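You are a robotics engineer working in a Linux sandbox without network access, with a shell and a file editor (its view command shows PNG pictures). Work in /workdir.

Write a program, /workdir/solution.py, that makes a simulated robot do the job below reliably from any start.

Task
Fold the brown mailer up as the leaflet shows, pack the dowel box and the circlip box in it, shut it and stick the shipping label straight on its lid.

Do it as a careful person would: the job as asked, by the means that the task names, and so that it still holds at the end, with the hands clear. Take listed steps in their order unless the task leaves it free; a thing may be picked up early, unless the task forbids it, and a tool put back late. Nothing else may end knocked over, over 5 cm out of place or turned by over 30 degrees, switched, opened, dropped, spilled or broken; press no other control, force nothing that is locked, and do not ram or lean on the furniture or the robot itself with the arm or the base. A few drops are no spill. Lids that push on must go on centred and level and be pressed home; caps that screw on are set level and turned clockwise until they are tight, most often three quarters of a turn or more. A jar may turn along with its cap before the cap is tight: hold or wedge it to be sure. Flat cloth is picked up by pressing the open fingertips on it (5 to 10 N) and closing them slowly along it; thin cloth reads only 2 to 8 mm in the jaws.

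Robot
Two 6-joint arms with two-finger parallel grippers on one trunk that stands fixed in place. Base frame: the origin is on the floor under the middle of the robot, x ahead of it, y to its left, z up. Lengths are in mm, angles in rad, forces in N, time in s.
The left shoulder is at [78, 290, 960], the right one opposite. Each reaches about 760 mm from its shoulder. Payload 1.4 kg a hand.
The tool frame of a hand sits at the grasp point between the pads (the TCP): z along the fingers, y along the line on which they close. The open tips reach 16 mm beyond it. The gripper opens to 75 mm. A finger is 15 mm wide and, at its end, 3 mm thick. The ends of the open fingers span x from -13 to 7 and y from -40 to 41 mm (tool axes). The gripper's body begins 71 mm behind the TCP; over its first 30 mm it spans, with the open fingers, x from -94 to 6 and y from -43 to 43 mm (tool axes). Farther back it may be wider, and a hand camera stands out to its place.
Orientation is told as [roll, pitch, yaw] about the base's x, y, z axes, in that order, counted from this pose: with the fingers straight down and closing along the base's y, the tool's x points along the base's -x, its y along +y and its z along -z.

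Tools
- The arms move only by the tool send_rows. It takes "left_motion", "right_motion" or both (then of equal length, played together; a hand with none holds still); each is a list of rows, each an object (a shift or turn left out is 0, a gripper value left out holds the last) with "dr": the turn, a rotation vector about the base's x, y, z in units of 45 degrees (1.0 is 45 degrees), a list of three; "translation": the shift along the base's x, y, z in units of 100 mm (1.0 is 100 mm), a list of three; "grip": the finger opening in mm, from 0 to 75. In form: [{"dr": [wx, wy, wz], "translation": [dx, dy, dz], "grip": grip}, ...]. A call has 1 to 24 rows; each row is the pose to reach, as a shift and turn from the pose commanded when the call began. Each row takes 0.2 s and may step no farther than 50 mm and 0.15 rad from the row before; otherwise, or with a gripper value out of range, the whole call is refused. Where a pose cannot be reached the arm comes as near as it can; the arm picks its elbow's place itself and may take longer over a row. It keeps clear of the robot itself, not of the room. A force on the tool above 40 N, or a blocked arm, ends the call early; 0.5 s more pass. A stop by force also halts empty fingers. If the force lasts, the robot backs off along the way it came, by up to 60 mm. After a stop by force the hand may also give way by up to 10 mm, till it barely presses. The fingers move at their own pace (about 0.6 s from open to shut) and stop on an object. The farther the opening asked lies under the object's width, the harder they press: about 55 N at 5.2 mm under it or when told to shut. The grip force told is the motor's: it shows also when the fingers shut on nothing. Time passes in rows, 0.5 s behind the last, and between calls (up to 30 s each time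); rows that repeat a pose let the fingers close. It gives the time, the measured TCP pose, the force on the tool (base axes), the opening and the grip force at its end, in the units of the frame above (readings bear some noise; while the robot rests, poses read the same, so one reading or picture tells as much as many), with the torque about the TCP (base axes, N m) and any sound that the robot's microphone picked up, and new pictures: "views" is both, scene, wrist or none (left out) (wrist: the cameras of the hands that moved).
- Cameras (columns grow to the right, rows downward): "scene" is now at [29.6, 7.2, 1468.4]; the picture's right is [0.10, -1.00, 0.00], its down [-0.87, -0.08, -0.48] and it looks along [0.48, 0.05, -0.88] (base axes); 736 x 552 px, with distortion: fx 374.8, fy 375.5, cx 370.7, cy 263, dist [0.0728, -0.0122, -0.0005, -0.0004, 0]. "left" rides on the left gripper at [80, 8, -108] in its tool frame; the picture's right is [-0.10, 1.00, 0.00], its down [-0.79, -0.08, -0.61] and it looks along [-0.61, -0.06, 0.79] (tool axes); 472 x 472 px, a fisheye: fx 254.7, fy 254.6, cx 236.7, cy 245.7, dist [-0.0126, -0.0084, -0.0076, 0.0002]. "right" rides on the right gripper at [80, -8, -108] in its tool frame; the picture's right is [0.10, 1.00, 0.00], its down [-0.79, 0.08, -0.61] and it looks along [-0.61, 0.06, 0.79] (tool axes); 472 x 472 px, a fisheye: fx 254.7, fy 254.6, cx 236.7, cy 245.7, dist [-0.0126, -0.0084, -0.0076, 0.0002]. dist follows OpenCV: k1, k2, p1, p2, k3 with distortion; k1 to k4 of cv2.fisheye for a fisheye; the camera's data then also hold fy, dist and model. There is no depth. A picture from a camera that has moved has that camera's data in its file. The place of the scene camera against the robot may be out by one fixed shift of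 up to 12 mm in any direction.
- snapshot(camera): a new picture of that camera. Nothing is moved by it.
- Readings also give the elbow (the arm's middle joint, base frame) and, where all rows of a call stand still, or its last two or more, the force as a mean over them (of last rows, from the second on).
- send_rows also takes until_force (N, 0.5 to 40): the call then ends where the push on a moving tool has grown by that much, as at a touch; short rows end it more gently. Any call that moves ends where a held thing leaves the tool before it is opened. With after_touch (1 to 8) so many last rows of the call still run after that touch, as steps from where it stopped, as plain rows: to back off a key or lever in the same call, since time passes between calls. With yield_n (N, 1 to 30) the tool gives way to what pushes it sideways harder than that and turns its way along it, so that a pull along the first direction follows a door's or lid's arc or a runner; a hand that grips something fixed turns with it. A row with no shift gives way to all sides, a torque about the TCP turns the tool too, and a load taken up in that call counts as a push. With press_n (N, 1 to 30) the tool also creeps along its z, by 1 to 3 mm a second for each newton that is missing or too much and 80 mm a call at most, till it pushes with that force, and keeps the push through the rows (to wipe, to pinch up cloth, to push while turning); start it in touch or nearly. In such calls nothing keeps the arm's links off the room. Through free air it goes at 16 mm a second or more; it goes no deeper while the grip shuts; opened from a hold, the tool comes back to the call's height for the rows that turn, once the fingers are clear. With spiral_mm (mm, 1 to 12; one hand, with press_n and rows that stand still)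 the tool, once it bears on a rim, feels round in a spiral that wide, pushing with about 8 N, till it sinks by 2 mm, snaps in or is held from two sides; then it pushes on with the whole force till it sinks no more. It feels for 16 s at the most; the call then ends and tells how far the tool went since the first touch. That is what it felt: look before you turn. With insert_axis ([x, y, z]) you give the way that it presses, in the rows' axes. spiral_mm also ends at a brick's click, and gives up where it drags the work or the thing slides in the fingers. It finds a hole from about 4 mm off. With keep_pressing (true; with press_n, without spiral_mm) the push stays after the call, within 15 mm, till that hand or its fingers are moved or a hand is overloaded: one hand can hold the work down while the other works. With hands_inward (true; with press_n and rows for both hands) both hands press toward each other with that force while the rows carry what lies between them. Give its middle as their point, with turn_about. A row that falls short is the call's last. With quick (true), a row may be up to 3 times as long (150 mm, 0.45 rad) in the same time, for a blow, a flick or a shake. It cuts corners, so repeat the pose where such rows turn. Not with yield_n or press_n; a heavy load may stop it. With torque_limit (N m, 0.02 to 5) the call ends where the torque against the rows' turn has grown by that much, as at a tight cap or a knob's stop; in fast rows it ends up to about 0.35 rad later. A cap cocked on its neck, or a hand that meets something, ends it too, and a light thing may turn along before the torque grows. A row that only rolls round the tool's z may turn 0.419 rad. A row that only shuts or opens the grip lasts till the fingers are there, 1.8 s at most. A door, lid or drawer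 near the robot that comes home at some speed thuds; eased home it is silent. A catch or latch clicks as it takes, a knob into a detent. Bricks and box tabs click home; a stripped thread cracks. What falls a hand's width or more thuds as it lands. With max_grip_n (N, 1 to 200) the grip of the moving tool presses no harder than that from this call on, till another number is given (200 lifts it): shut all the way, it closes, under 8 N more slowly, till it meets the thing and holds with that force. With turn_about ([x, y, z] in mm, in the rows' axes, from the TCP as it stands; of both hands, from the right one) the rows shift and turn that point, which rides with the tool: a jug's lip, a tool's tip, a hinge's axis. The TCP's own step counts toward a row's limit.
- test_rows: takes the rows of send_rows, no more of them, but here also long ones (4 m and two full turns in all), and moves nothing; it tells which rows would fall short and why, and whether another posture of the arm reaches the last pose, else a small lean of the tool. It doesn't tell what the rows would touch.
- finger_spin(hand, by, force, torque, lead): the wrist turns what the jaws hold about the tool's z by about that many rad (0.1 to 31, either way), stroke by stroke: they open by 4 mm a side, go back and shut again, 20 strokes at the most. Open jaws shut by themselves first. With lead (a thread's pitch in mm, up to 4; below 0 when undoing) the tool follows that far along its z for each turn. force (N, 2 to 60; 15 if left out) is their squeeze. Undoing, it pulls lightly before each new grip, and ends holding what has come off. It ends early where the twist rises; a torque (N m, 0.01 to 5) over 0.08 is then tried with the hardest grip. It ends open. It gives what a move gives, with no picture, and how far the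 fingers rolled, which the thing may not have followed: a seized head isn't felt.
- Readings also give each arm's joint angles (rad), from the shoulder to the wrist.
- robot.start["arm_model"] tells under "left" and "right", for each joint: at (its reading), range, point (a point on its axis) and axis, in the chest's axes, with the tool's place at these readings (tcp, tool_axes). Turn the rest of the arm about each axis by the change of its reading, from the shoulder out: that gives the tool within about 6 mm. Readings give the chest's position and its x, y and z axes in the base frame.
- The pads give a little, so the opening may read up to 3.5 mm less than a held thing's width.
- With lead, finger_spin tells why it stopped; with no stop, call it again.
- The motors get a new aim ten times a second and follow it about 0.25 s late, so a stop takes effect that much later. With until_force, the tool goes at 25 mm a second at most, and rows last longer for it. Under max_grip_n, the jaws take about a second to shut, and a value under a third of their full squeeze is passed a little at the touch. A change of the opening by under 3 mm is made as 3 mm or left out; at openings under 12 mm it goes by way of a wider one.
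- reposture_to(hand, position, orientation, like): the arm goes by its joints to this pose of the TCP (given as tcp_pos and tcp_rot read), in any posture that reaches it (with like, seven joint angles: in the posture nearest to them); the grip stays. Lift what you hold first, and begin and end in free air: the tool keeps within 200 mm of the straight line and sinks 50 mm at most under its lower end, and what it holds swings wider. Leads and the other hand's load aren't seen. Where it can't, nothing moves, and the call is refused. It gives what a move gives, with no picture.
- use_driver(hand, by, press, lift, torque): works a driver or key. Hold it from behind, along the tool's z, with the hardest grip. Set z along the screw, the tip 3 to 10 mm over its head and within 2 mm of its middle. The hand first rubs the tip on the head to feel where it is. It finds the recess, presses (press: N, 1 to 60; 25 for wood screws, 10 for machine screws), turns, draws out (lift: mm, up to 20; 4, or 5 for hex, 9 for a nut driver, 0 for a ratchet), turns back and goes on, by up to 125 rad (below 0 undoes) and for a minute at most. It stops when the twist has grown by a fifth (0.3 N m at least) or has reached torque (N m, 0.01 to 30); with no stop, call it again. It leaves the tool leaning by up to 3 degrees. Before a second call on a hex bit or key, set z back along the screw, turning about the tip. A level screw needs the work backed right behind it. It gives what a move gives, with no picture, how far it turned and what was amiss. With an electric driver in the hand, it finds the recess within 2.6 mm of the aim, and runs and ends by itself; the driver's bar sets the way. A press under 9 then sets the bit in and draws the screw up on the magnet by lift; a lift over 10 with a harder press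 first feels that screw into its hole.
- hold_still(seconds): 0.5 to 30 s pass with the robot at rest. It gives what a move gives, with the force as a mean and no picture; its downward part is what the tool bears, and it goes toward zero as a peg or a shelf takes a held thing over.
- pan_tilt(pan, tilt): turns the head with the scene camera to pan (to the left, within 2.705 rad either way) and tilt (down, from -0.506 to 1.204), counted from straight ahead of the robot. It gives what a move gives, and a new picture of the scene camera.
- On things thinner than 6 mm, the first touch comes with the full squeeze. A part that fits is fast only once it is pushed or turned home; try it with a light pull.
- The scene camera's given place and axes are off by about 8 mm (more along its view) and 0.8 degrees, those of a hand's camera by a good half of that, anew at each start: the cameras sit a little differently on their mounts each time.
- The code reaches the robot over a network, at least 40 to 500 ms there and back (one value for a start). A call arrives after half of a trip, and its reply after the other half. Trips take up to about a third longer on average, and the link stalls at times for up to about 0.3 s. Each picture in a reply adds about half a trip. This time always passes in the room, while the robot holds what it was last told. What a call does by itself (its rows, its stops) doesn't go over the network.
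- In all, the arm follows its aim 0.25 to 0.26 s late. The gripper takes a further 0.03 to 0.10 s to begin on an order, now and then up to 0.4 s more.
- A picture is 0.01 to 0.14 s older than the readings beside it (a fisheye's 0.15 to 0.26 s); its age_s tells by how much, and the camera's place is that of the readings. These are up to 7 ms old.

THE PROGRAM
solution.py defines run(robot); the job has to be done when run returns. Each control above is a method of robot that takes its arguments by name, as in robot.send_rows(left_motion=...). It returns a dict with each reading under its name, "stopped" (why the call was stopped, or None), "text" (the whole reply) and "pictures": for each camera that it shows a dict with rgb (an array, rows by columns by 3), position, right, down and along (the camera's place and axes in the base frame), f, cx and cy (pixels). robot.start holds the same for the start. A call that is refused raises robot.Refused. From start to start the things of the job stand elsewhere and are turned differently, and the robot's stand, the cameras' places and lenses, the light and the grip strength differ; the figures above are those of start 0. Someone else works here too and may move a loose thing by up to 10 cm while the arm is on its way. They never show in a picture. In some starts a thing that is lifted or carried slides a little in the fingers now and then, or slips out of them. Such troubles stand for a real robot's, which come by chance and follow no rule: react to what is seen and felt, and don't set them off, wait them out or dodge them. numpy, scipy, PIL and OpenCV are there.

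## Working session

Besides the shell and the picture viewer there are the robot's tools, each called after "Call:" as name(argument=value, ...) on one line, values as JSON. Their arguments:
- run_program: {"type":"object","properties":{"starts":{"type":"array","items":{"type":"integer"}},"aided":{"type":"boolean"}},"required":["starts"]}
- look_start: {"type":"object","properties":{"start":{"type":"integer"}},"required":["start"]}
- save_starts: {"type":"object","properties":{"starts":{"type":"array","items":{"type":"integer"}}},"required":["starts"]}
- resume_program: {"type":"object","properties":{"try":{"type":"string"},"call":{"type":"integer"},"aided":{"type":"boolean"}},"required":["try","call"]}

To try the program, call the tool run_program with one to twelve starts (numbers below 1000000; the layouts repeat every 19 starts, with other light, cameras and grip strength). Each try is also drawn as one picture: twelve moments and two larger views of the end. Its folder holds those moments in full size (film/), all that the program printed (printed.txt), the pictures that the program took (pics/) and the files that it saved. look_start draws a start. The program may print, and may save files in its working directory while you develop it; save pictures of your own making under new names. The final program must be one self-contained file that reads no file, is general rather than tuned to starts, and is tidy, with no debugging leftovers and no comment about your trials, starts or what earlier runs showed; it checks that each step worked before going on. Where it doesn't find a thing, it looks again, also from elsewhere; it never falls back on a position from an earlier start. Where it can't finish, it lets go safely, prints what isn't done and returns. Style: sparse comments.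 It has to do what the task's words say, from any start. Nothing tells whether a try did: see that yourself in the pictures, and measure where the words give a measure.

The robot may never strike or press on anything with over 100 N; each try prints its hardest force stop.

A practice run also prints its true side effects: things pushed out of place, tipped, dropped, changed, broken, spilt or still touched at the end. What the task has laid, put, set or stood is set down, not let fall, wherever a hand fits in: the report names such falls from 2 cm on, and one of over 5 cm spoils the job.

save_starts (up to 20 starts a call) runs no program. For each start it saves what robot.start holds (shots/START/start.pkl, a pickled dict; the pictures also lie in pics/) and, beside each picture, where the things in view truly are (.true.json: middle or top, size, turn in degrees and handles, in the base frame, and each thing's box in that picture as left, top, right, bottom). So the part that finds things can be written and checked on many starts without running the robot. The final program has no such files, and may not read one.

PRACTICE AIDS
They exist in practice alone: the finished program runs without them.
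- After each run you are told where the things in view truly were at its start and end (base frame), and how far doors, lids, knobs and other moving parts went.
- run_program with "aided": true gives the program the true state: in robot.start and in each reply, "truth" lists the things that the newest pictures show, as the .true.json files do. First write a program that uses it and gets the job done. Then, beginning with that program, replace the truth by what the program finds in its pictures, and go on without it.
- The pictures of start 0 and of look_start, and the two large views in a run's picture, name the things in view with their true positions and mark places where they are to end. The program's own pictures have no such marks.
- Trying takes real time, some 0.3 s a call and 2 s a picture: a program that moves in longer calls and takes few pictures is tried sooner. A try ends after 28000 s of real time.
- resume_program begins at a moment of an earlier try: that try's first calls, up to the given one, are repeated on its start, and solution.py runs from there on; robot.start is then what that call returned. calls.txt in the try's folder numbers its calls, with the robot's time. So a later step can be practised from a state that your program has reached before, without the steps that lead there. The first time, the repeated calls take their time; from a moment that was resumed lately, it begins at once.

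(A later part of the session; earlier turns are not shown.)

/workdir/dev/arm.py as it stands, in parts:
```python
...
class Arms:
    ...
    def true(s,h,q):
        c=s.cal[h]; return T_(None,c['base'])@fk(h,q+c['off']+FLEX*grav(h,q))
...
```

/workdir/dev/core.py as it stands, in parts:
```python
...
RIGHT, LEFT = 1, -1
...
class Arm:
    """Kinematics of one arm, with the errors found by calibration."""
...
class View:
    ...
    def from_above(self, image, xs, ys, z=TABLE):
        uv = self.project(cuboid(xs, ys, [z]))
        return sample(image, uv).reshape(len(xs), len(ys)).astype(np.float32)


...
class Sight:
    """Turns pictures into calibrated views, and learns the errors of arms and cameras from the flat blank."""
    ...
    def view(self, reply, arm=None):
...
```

```bash
cd /workdir; for r in 047 048 056; do echo == $r; cat runs/${r}_start0/printed.txt | cut -c1-190; done
```

```text
== 047
restored 0.0 37 /workdir/runs/046_start0/cmd.pkl
39 before p[123.4 -84.3  18.2] f[ 0.1 -0.3  0.5] g0.0 M364,61,742,-116,0 fw=86 lfe=-13 bw=82 lbe=-13 rbe=-13 rfe=-13
40 ear 50 p[107.1 -26.7  23.2] f[ 1.1 -2.7  0.8] g0.0 M367,62,742,-114,0 fw=87 lfe=-13 bw=82 lbe=-13 rbe=-13 rfe=63
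41 ear 100 p[ 76.5 -24.2  24.4] f[ 2.1 -1.   0.5] g0.0 M367,62,742,-114,0 fw=87 lfe=-13 bw=82 lbe=-13 rbe=-13 rfe=116
42 ear 135 p[ 53.4 -35.2  20.8] f[1.1 1.1 0.3] g0.0 M367,62,742,-114,0 fw=87 lfe=-13 bw=82 lbe=-13 rbe=-13 rfe=157
43 dwell p[ 52.7 -34.9  21.2] f[ 0.4 -0.  -0.4] g0.0 M367,62,742,-114,0 fw=87 lfe=-13 bw=82 lbe=-13 rbe=-13 rfe=156
44 left M367,62,742,-114,0 fw=87 lfe=-13 bw=82 lbe=-13 rbe=-13 rfe=90
45 before p[128.9  82.5  33. ] f[-0.   0.1 -0.1] g0.0 M367,62,742,-114,0 fw=86 lfe=-13 bw=82 lbe=-13 rbe=-13 rfe=90 lid=-31
46 ear 50 p[118.8  36.7  23.5] f[7.2 0.6 5.6] g0.0 M367,62,741,-114,0 fw=86 lfe=-13 rlw=-6 bw=95 lbe=-13 rbe=27 rfe=90 lid=-31
47 ear 100 p[103.6  45.2  26. ] f[11.9  1.9 11. ] g0.0 M367,75,741,-112,0 fw=88 lfe=-13 bw=96 lbe=-13 rbe=27 rfe=90 lid=-31
48 ear 135 p[87.3 59.2 29.4] f[12.6  0.   9.6] g0.0 M373,87,741,-109,0 fw=89 lfe=-13 bw=95 lbe=-13 rbe=28 rfe=90 lid=-31
49 dwell p[87.4 59.1 29.3] f[12.8  0.  11. ] g0.0 M373,87,741,-109,0 fw=89 lfe=-13 bw=95 lbe=-13 rbe=28 rfe=90 lid=-31
50 left M364,85,742,-113,0 fw=89 lfe=-13 bw=83 lbe=-13 rbe=10 rfe=90 lid=-31
real 57
== 048
restored 0.0 44 /workdir/runs/047_start0/cmd.pkl
48 hold 0.1 p[-38.9  -1.6   0.8] f[ 0.3 -2.8 21.5] g58.6 M366,62,741,-114,0 rfe=90 fw=83 lfe=-13 rbe=-13 bw=82 lbe=-13 lid=-30
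49 before p[128.8  83.6  32.4] f[1.2 0.2 1.5] g0.0 M366,62,741,-114,0 rfe=90 fw=83 lfe=-13 rbe=-13 bw=82 lbe=-13 lid=-30
50 ear 50 p[110.8  35.3  22.9] f[1.5 0.7 0.6] g0.0 M366,62,741,-114,0 rfe=90 fw=83 lfe=-13 rbe=47 bw=90 lbe=-13 lid=-30
51 ear 100 p[81.6 27.7 24.1] f[0.9 1.7 0.8] g0.0 M366,62,741,-114,0 rfe=90 fw=83 lfe=-13 rbe=108 bw=90 lbe=-13 lid=-30
52 ear 135 p[55.2 33.9 24.1] f[ 2.1 -1.3  1. ] g0.0 M366,62,741,-114,0 rfe=90 fw=83 lfe=-13 rbe=145 bw=74 lbe=-13 lid=-30
53 dwell p[55.1 33.8 24.1] f[ 1.5 -0.4  0. ] g0.0 M366,62,741,-114,0 rfe=90 fw=83 lfe=-13 rbe=145 bw=74 lbe=-13 lid=-30
54 left M366,62,741,-114,0 rfe=90 fw=83 lfe=-13 rbe=83 bw=72 lbe=-13 lid=-30
real 23
== 056
restored 0.0 55 /workdir/runs/055_start0/cmd.pkl
59 wall held p[-54.8 -57.2  41.8] f[-2.2 -2.2 18. ] g2.4 M379,30,742,-87,0 rbe=84 rfe=85 fw=87 bw=75 lid=-30 lfe=-13 lbe=-13
61 ear gripped p[85.8 18.4 33. ] f[ 1.1 -0.5  2. ] g2.2 M380,28,741,-87,0 rbe=90 rfe=85 fw=86 bw=76 lid=-30 lfe=-13 lbe=-13
62 upright p[84.7 10.3 23.1] f[ 0.8 -0.   4.9] g2.2 M380,28,742,-87,0 rbe=90 rfe=85 fw=86 bw=93 lid=-30 lfe=-13 lbe=-13
63 let go p[86.1 10.  85.8] f[ 0.8 -0.2 -0.8] g29.8 M380,28,742,-87,0 rbe=84 rfe=85 fw=86 bw=83 lid=-30 lfe=-13 lbe=-13
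67 pick p[209.5   9.5  17.2] f[4.6 0.8 0.3] g36.2 M381,29,742,-86,0 rbe=84 rwt=4 row=3 rfe=85 riw=4 fw=86 bw=83 lid=-30 lfe=-13 lbe=-13
68 walk p[212.2   9.   17.5] f[ 6.2 -0.   0.4] g36.5 M382,29,742,-85,0 rbe=84 rwt=5 rfe=85 riw=5 fw=86 bw=83 lid=-30 lfe=-13 lbe=-13
69 curl p[175.7  -4.4  33.7] f[ 1.7 -0.6  0.3] g36.0 M382,30,742,-85,0 rbe=84 rwt=17 row=12 rfe=85 riw=15 fw=87 bw=82 lid=-30 lfe=-13 lbe=-13
70 grip p[164.1  -4.1  43.4] f[-3.   0.1 -0.6] g2.2 M382,29,742,-85,0 rbe=84 rwt=18 row=19 rfe=85 riw=16 fw=87 bw=82 lid=-30 lfe=-13 lbe=-13
71 up p[127.5  -5.2  83.5] f[ 0.6  0.2 -5.2] g2.2 M383,28,742,-85,0 rbe=84 rwt=6 row=60 rfe=85 riw=4 fw=87 bw=82 lid=-30 lfe=-13 lbe=-13
72 up p[82.8 -6.6 94.6] f[ 3.7 -1.  -4. ] g2.2 M384,26,743,-84,1 rbe=90 rwt=5 row=90 rfe=90 fw=87 bw=82 lid=-30 lfe=-13 lbe=-13
75 let go p[148.  -11.8 133.3] f[-0.9 -0.5 -1. ] g30.0 M384,26,743,-85,1 rbe=84 rwt=7 row=46 rfe=85 riw=6 fw=86 bw=82 lid=-30 lfe=-13 lbe=-13
76 behind p[184.1  -9.4  83.5] f[-0.7  0.2  0.1] g62.2 M384,26,743,-85,1 rbe=84 rwt=7 row=46 rfe=85 riw=6 fw=86 bw=82 lid=-30 lfe=-13 lbe=-13
77 over p[ 66.9 -13.2  96.9] f[ 1.3 -0.6  0.7] g61.9 M384,26,743,-85,1 rbe=90 rwt=20 row=90 rfe=90 riw=16 fw=86 bw=81 lid=-30 lfe=-13 lbe=-13
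78 flat p[ 51.7 -13.3  64.6] f[ 2.4 -0.1  2.4] g55.7 M384,26,741,-85,0 rbe=90 rwt=66 row=90 rfe=90 riw=27 fw=86 bw=81 lid=-30 lfe=-13 lbe=-13
79 down p[71.3 -9.  34.7] f[-0.4 -0.8  2.1] g41.3 M384,26,742,-85,0 rbe=90 rwt=69 row=90 rfe=90 riw=69 fw=86 bw=82 lid=-30 lfe=-13 lbe=-13
80 down p[78.8 -7.2 26.7] f[ 0.  -0.6  2.5] g22.1 M384,26,741,-85,0 rbe=90 rwt=74 row=90 rfe=90 riw=87 fw=86 bw=82 lid=-30 lfe=-13 lbe=-13
81 squeezed p[84.  -7.  26.3] f[ 0.1 -1.1  6.2] g8.4 M384,27,741,-85,0 rbe=90 rwt=68 row=90 rfe=90 riw=112 fw=86 bw=82 lid=-30 lfe=-13 lbe=-13
real 117
```

```bash
cd /workdir; for r in 075 077 079 080; do echo == $r; cat runs/${r}_start0/printed.txt | cut -c1-150 | head -22; done
```

```text
== 075
restored 0.0 146 /workdir/runs/071_start0/cmd.pkl
148 at lid p[-63.7  75.5 115.2] f[ 0.2  1.2 -0.7] g66.0 M385,-5,741,-93,0 lid=-31
149 gripped p[-61.4  62.9 119.2] f[-1.7 -1.1  2.3] g2.2 M388,-6,741,-93,0 lid=-4
150 lid held p[-43.3  53.3  54.8] f[-1.7  1.5 16.7] g2.2 M388,-6,741,-93,0 
153 behind wing p[116.2  75.6 117.6] f[0.1 1.6 0.2] g51.6 M387,-6,741,-93,0 
154 wing 45 p[102.7  27.6 117.8] f[ 2.5  2.7 -0.5] g51.4 M387,-6,741,-93,0 rlw=57 lid=-2
155 wing 120 p[ 57.6  17.9 119.5] f[ 1.1 -2.   0.6] g37.7 M387,-6,741,-93,0 rlw=129 lid=-2
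156 wing 150 p[ 55.4  35.4 119.1] f[ 1.6 -0.8  0.1] g18.0 M386,-6,741,-94,0 llw=2 rlw=154 lid=-2
157 pinched p[ 56.5  48.8 118.9] f[ 2.9 -1.1  1.8] g5.5 M386,-6,741,-94,0 llw=2 rlw=172 lid=-2
158 lid held p[41.1 46.5 57.7] f[ 2.9  0.4 21. ] g5.5 M386,-6,741,-94,0 llw=2 rlw=172 lid=-2
161 free p[-164.5   44.2  160.9] f[ 0.2 -2.5 -0.4] g60.2 M386,-6,742,-94,0 rlw=172
162 behind wing p[-116.5   75.7  117.3] f[0.4 2.1 0.2] g52.3 M386,-6,742,-94,0 rlw=172
163 wing 45 p[-105.    27.6  118.3] f[-1.7  2.2  0.2] g52.1 M388,-5,741,-95,0 llw=57 rlw=172
164 wing 120 p[-57.4  18.3 120. ] f[ 0.2  0.5 -0.2] g37.9 M388,-4,742,-95,0 llw=129 rlw=172
165 wing 150 p[-56.8  37.  119.4] f[-2.1 -2.9  0.7] g18.0 M387,-4,742,-95,0 llw=153 rlw=172
166 pinched p[-56.7  50.4 118.9] f[-2.5 -1.1  1.4] g5.8 M387,-4,742,-95,0 llw=172 rlw=172
167 lid held p[-42.   50.3  57.5] f[-4.1  0.  18.6] g5.5 M387,-4,742,-95,0 llw=172 rlw=172
170 free p[164.9  42.2 156.9] f[ 0.  -2.  -1.6] g60.5 M387,-5,741,-94,0 llw=172 rlw=104
171 behind tuck p[ 27.4  69.8 203. ] f[ 0.3 -1.1  0.2] g52.3 M387,-5,741,-94,0 llw=172 rlw=104
172 tuck 45 p[ 27.2  51.8 200.5] f[1.1 6.7 5.7] g51.8 M387,-5,741,-94,0 llw=172 rlw=104 tf=7
173 tuck 116 p[ 21.6  67.4 186.6] f[ 3.9  3.8 10.8] g38.6 M387,-5,741,-94,0 llw=172 rlw=104 tf=6
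174 tuck 150 p[ 20.3  75.9 170.8] f[2.9 2.3 7.8] g17.8 M387,-5,741,-94,0 llw=172 rlw=104 tf=6
== 077
restored 0.0 158 /workdir/runs/075_start0/cmd.pkl
160 free p[-163.4   42.8  160. ] f[-0.8  0.1  0.3] g60.2 M386,-6,742,-94,0 rlw=172
163 behind wing p[-117.6   75.   124.8] f[-1.3  1.7 -0.6] g52.3 M386,-5,742,-94,0 rlw=172
164 wing 45 p[-102.7   26.3  126. ] f[-1.   2.1  0.4] g52.1 M388,-4,742,-95,0 rlw=172 llw=52
165 wing 120 p[-59.7  20.2 130. ] f[-1.1  2.4 -0.6] g37.7 M388,-4,742,-95,0 rlw=172 llw=116
166 wing 150 p[-56.3  37.8 129.3] f[-2.4 -3.2  0. ] g17.8 M387,-4,742,-95,0 rlw=172 llw=144
167 pinched p[-56.7  51.5 129.1] f[-3.8 -1.   0.1] g4.3 M386,-4,742,-94,0 rlw=172 llw=172
168 lid held p[-39.5  52.6  58. ] f[-4.5  1.3 13.4] g4.3 M386,-4,742,-94,0 rlw=172 llw=172
171 free p[164.6  41.8 157.1] f[ 1.1  1.2 -1. ] g60.5 M388,-6,741,-92,0 rlw=104 llw=172
172 behind tuck p[ 16.9  70.3 203.4] f[ 1.3 -3.4 -1.5] g52.6 M388,-6,741,-92,0 rlw=104 llw=172
173 tuck 45 p[ 17.8  39.5 197.1] f[1.1 5.1 4.3] g52.1 M390,-8,741,-91,0 rlw=104 llw=172 tf=22
174 tuck 116 p[ 13.5  49.7 169. ] f[-0.2  1.9  5.3] g38.4 M390,-9,741,-90,0 rlw=104 llw=172 lid=2 tf=30
175 tuck 125 p[ 12.6  51.  165. ] f[0.7 2.7 7.2] g33.1 M390,-9,741,-90,0 rlw=104 llw=172 lid=2 tf=30
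178 free p[-163.4   41.8  168.2] f[ 0.5 -1.9  0.2] g60.0 M392,-8,741,-91,0 rlw=104 llw=104 lid=10 tf=18
180 V p[ 22.9   4.2 110.5] f[-0.5  2.3 -0.2] g33.6 M318,-3,741,-106,0 rlw=103 llw=103 lid=7 tf=14
181 V p[23.3 -8.3 94.5] f[-0.8  0.2  0.6] g33.6 M304,1,741,-108,0 rlw=103 llw=103 lid=6 tf=14
182 V p[23.3 -7.7 78. ] f[ 0.3 -0.1 -1.5] g33.6 M300,2,741,-110,0 rlw=103 llw=103 lid=6 tf=14
183 down p[ 24.3 -37.   40. ] f[0.4 0.8 1. ] g52.3 M261,17,741,-116,0 rlw=103 llw=103 lid=4 tf=14
184 pressed p[ 48.2 -60.2   6.9] f[ 0.2 -0.2  0.7] g52.3 M251,21,741,-118,0 rlw=103 llw=103 lid=3 tf=14
185 lifted p[  7.3  11.5 123.8] f[ 0.2 -0.3 -0.7] g52.3 M251,22,741,-118,0 rlw=103 llw=103 lid=3 tf=14
real 156
== 079
restored 0.0 171 /workdir/runs/077_start0/cmd.pkl
172 behind tuck p[ 16.6  72.1 203.5] f[ 0.2 -2.3 -1. ] g68.4 M388,-6,741,-92,0 llw=172 rlw=104
173 tuck 45 p[ 19.   24.5 189.3] f[0.7 2.8 3.9] g68.2 M390,-8,741,-91,0 llw=172 tf=48 rlw=104
174 tuck 116 p[ 21.7  12.8 145.1] f[ 1.7 -2.2  6.8] g68.6 M390,-9,742,-90,0 llw=172 tf=116 rlw=104
175 tuck 125 p[ 17.3  20.  147.7] f[ 1.4 -1.5  6.7] g34.8 M395,-10,741,-89,0 llw=172 tf=115 lid=3 rlw=103
178 free p[-163.5   42.7  169.6] f[ 0.2 -0.4  0.2] g60.0 M400,-11,745,-90,3 llw=107 tf=115 lid=13 rlw=103
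180 !! stopped in row 11 (right hand): the held thing left the tool; the commanded pose is now the measured one
181 V p[ 14.8   6.2 121.3] f[-0.1 -0.3  2.2] g33.8 M414,-10,741,-90,0 llw=103 tf=100 lid=45 rlw=103
182 V p[ 15.2  -8.4 104.3] f[ 0.3 -0.2  1.5] g32.2 M414,-10,741,-90,0 llw=103 tf=96 lid=61 rlw=103
183 V p[ 16.2 -13.8  85.1] f[ 0.6 -0.4  1.6] g32.2 M418,-12,741,-90,0 llw=103 tf=86 lid=75 rlw=103
184 down p[ 12.2 -24.6  68. ] f[ 2.9 -1.3  6.7] g52.3 M408,-11,741,-94,0 llw=103 tf=53 lid=86 rlw=103
185 pressed p[ 13.4 -25.7  65. ] f[ 1.4 -1.9 14.4] g52.3 M408,-11,741,-94,0 llw=103 tf=46 lid=86 rlw=103
186 lifted p[  6.8   7.7 129.3] f[ 0.5 -0.4 -0.4] g52.3 M408,-9,741,-94,0 llw=103 tf=56 lid=52 rlw=103
real 89
== 080
restored 0.0 175 /workdir/runs/079_start0/cmd.pkl
176 lid 40 p[ 16.4   8.8 117.8] f[ 1.7 -2.6  2.3] g34.8 M400,-14,742,-85,0 llw=172 tf=115 lid=42 rlw=103
178 free p[-164.6   16.5  142. ] f[ 1.3 -0.3  0. ] g24.2 M402,-12,741,-85,0 llw=103 tf=114 lid=42 rlw=103
180 behind p[ 0.1 76.6 46.8] f[-0.6 -2.7  1.2] g0.0 M403,-11,741,-85,0 llw=103 tf=113 lid=42 rlw=103
182 V p[ 14.9  10.5 116.6] f[-0.3 -1.7  2.8] g34.8 M404,-11,741,-85,0 llw=103 tf=114 lid=44 rlw=103
183 V p[ 16.2  -0.6 104.3] f[ 0.4 -1.2  3.3] g32.4 M404,-11,741,-85,0 llw=103 tf=115 lid=57 rlw=103
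184 V p[16.4 -8.3 91.9] f[ 1.  -2.1  2.5] g32.2 M404,-11,741,-85,0 llw=103 tf=115 lid=68 rlw=103
185 down p[ 12.6 -27.1  70.4] f[-0.1 -0.6  2. ] g50.2 M389,-9,741,-86,0 llw=103 tf=96 lid=83 rlw=103
186 let go M389,-9,741,-86,0 llw=103 tf=96 lid=84 rlw=103
188 pressed p[  9.3 -31.4  60. ] f[ 0.3 -1.5  5. ] g0.0 M388,-11,741,-86,0 llw=103 tf=88 lid=91 rlw=103
189 pressed p[ 11.5 -30.9  58.8] f[ 1.1  0.1 13.1] g0.0 M388,-11,741,-86,0 llw=103 tf=88 lid=91 rlw=103
190 lifted p[  7.8 -20.6 102. ] f[-0.1 -1.  -0.1] g0.0 M388,-11,741,-86,0 llw=103 tf=88 lid=91 rlw=103
192 end M388,-11,741,-86,0 llw=103 tf=88 lid=91 rlw=103
real 79
```

```bash
cd /workdir; cat > /tmp/top.py <<'E'
import sys; sys.path.insert(0,'/workdir/dev')
import pickle,numpy as np,cv2
from core import *
ims=[]
for i in (0,1,3,6,7,10):
    log=pickle.load(open(f'runs/082_start{i}/log.pkl','rb'))
    arms=[Arm(RIGHT),Arm(LEFT)]; s=Sight(arms); v=s.view(log[0]['r'])
    xs,ys=np.arange(1000,80,-2.5),np.arange(600,-600,-2.5)
    im=np.stack([v.from_above(v.rgb[...,c]*(0.5+0.5*v.free),xs,ys) for c in (2,1,0)],-1)
    ims.append(np.clip(im,0,255).astype(np.uint8))
cv2.imwrite('v/a.png',np.vstack([np.hstack(ims[:3]),np.hstack(ims[3:])]))
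E
python /tmp/top.py; python - <<'E'
import json
j=json.load(open('/workdir/shots/7/pics/000_scene.true.json'))
for t in j['things']: print({k:v for k,v in t.items() if k!='box'} if 'mailer' not in t['name'] else t['name'])
E
```

```text
brown mailer
{'name': 'dowel box', 'centre': [648.0, -342.0, 748.0], 'size': [85.0, 50.0, 17.0], 'yaw': 105.0, 'tilt': 0, 'foot_top_z': [740.0, 757.0]}
brown mailer inside
{'name': 'circlip box', 'centre': [553.0, -357.0, 749.0], 'size': [75.0, 45.0, 18.0], 'yaw': -104.0, 'tilt': 0, 'foot_top_z': [740.0, 758.0]}
{'name': 'shipping label', 'centre': [648.0, 209.0, 815.0], 'size': [60.0, 80.0, 0.0], 'yaw': -105.0, 'tilt': 0, 'foot_top_z': [815.0, 816.0]}
brown mailer left front ear
brown mailer left inner wall
brown mailer left wall top
brown mailer left outer wall
brown mailer front wall
brown mailer left back ear
brown mailer back wall
brown mailer left lid wing
brown mailer right front ear
brown mailer lid
brown mailer right outer wall
```

View /workdir/v/a.png

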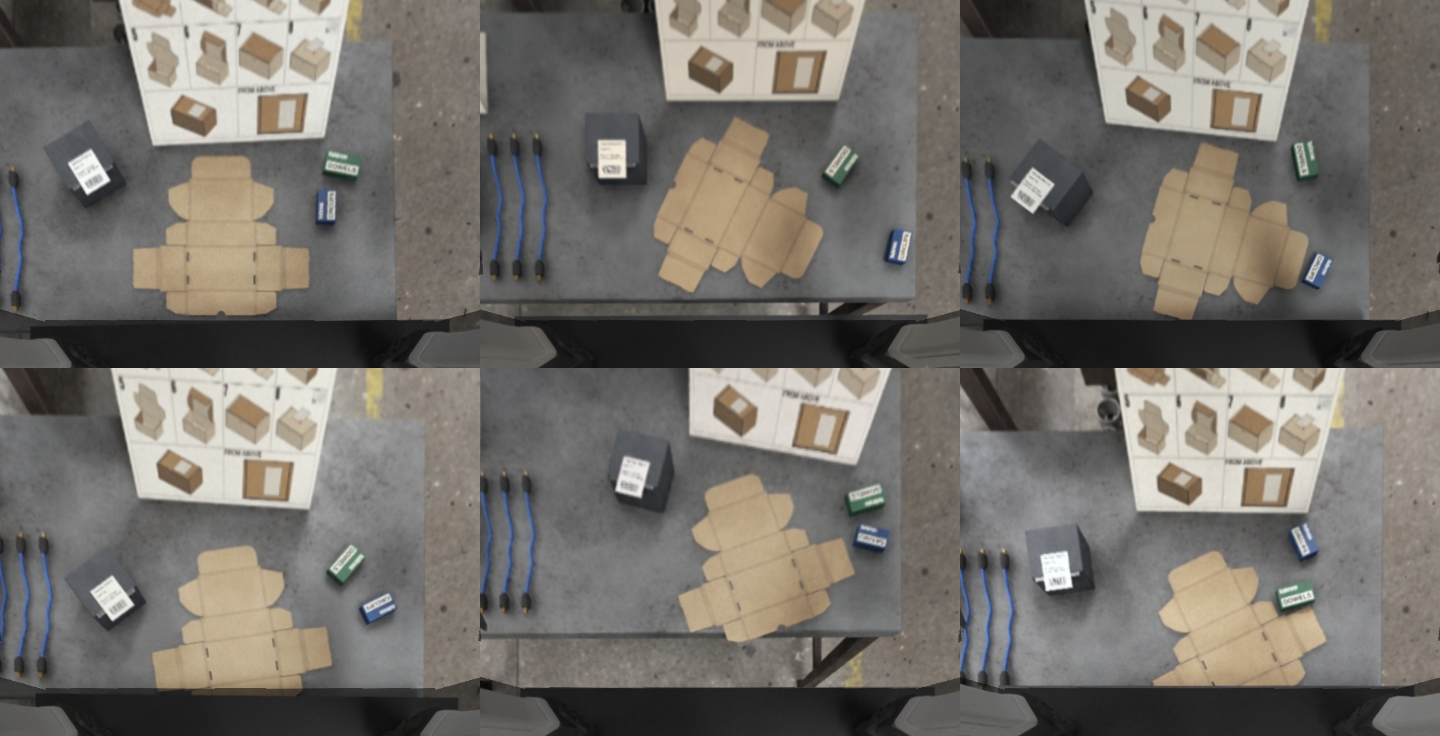

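```bash
cd /workdir; cat runs/*/printed.txt | grep '!!' | sed 's/^[0-9]* !! //; s/[0-9.]\+/N/g' | sort | uniq -c | sort -rn | cut -c1-330 | head -20; python - <<'E'
import pickle
log=pickle.load(open('/workdir/runs/082_start0/log.pkl','rb'))
print(log[1]['r'].keys()); print(log[1]['r']['text'][:900])
E
```

```text
     35 ['stops so far: N, the hardest at N N']
      5 stopped in row N (right hand): the held thing left the tool; the commanded pose is now the measured one
      4 stopped in row N (left hand): the arm was blocked (hand on something outside); the commanded pose is now the measured one
      3 stopped in row N (left hand): the force on the tool passed its limit at N N (the readings are from after the stop); the commanded pose is now the measured one
      3 ['stops so far: N, the hardest at N N', 'stopped in row N (right hand): the force on the tool passed its limit at N N (the readings are from after the stop); the commanded pose is now the measured one']
      2 stopped in row N (left hand): the held thing left the tool; the commanded pose is now the measured one
      2 left hand out of reach, approached as far as the arm can: row N (row N: joint N, N at its end (N is at the shoulder); short by N mm and N rad)
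      2 left hand out of reach, approached as far as the arm can: row N (row N: joint N at its end (N is at the shoulder); short by N mm and N rad)
      2 heard: click, click
      2 ['the left forearm leant on something, up to N N']
      2 ["right hand out of reach, approached as far as the arm can: row N (row N: the arm would meet the robot's body; short by N mm and N rad)"]
      1 stopped in row N (right hand): the force on the tool passed its limit at N N (the readings are from after the stop); the commanded pose is now the measured one
      1 stopped in row N (left hand): the arm was blocked; the commanded pose is now the measured one
      1 right hand out of reach, approached as far as the arm can: row N (row N: joint N at its end (N is at the shoulder); short by N mm and N rad)
      1 heard: click, click | stopped in row N (right hand): the held thing left the tool; the commanded pose is now the measured one
      1 ['stopped in row N (left hand): the force on the tool passed its limit at N N (the readings are from after the stop); the commanded pose is now the measured one']
      1 ['right hand out of reach, approached as far as the arm can: row N (row N: joint N at its end (N is at the shoulder); short by N mm and N rad)', 'stops so far: N, the hardest at N N']
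dict_keys(['stopped', 'text', 'time_s', 'left_tcp_pos', 'left_tcp_rot', 'left_force', 'left_moment', 'left_finger_gap', 'left_grip_force', 'left_joint angles', 'left_elbow', 'right_tcp_pos', 'right_tcp_rot', 'right_force', 'right_moment', 'right_finger_gap', 'right_grip_force', 'right_joint angles', 'right_elbow', 'chest position', 'chest axes', 'head pan, tilt', 'truth', 'pictures', 'arm_model', "left joints allow a turn about the tool's z of", "right joints allow a turn about the tool's z of"])
time_s: 7.5
left_tcp_pos: [280.6, 116.8, 858.4]
left_tcp_rot: [-0.095, -0.03, 0.121]
left_force: [-0.8, 0.9, -0.6]
left_moment: [0.0, -0.03, -0.05]
left_finger_gap: 74.9
left_grip_force: 0.1
left_joint angles: [0.564, 0.213, 0.0, 2.089, 0.756, 1.517, 0.686]
left_elbow: [124.1, 259.0, 1217.8]
right_tcp_pos: [282.8, -118.7, 856.6]
right_tcp_rot: [0.096, -0.03, -0.12]
right_force: [-0.8, 0.2, 0.0]
right_moment: [0.01, 0.05, 0.02]
right_finger_gap: 74.9
right_grip_force: 0.1
right_joint angles: [0.553, 0.222, 0.0, 2.089, 0.749, 1.515, 0.675]
right_elbow: [125.9, -259.1, 1217.7]
left joints allow a turn about the tool's z of: [2.967, -1.396]
right joints allow a turn about the tool's z of: [1.396, -2.967]
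chest position: [0.1, 0.1, 960.0]
chest axes: [[1.0, 0.0, 0.0], [0.0, 1.0, 0.0], [0.0, 0.0, 1.0]]
head pan, tilt: [0.0, 1.082]
```

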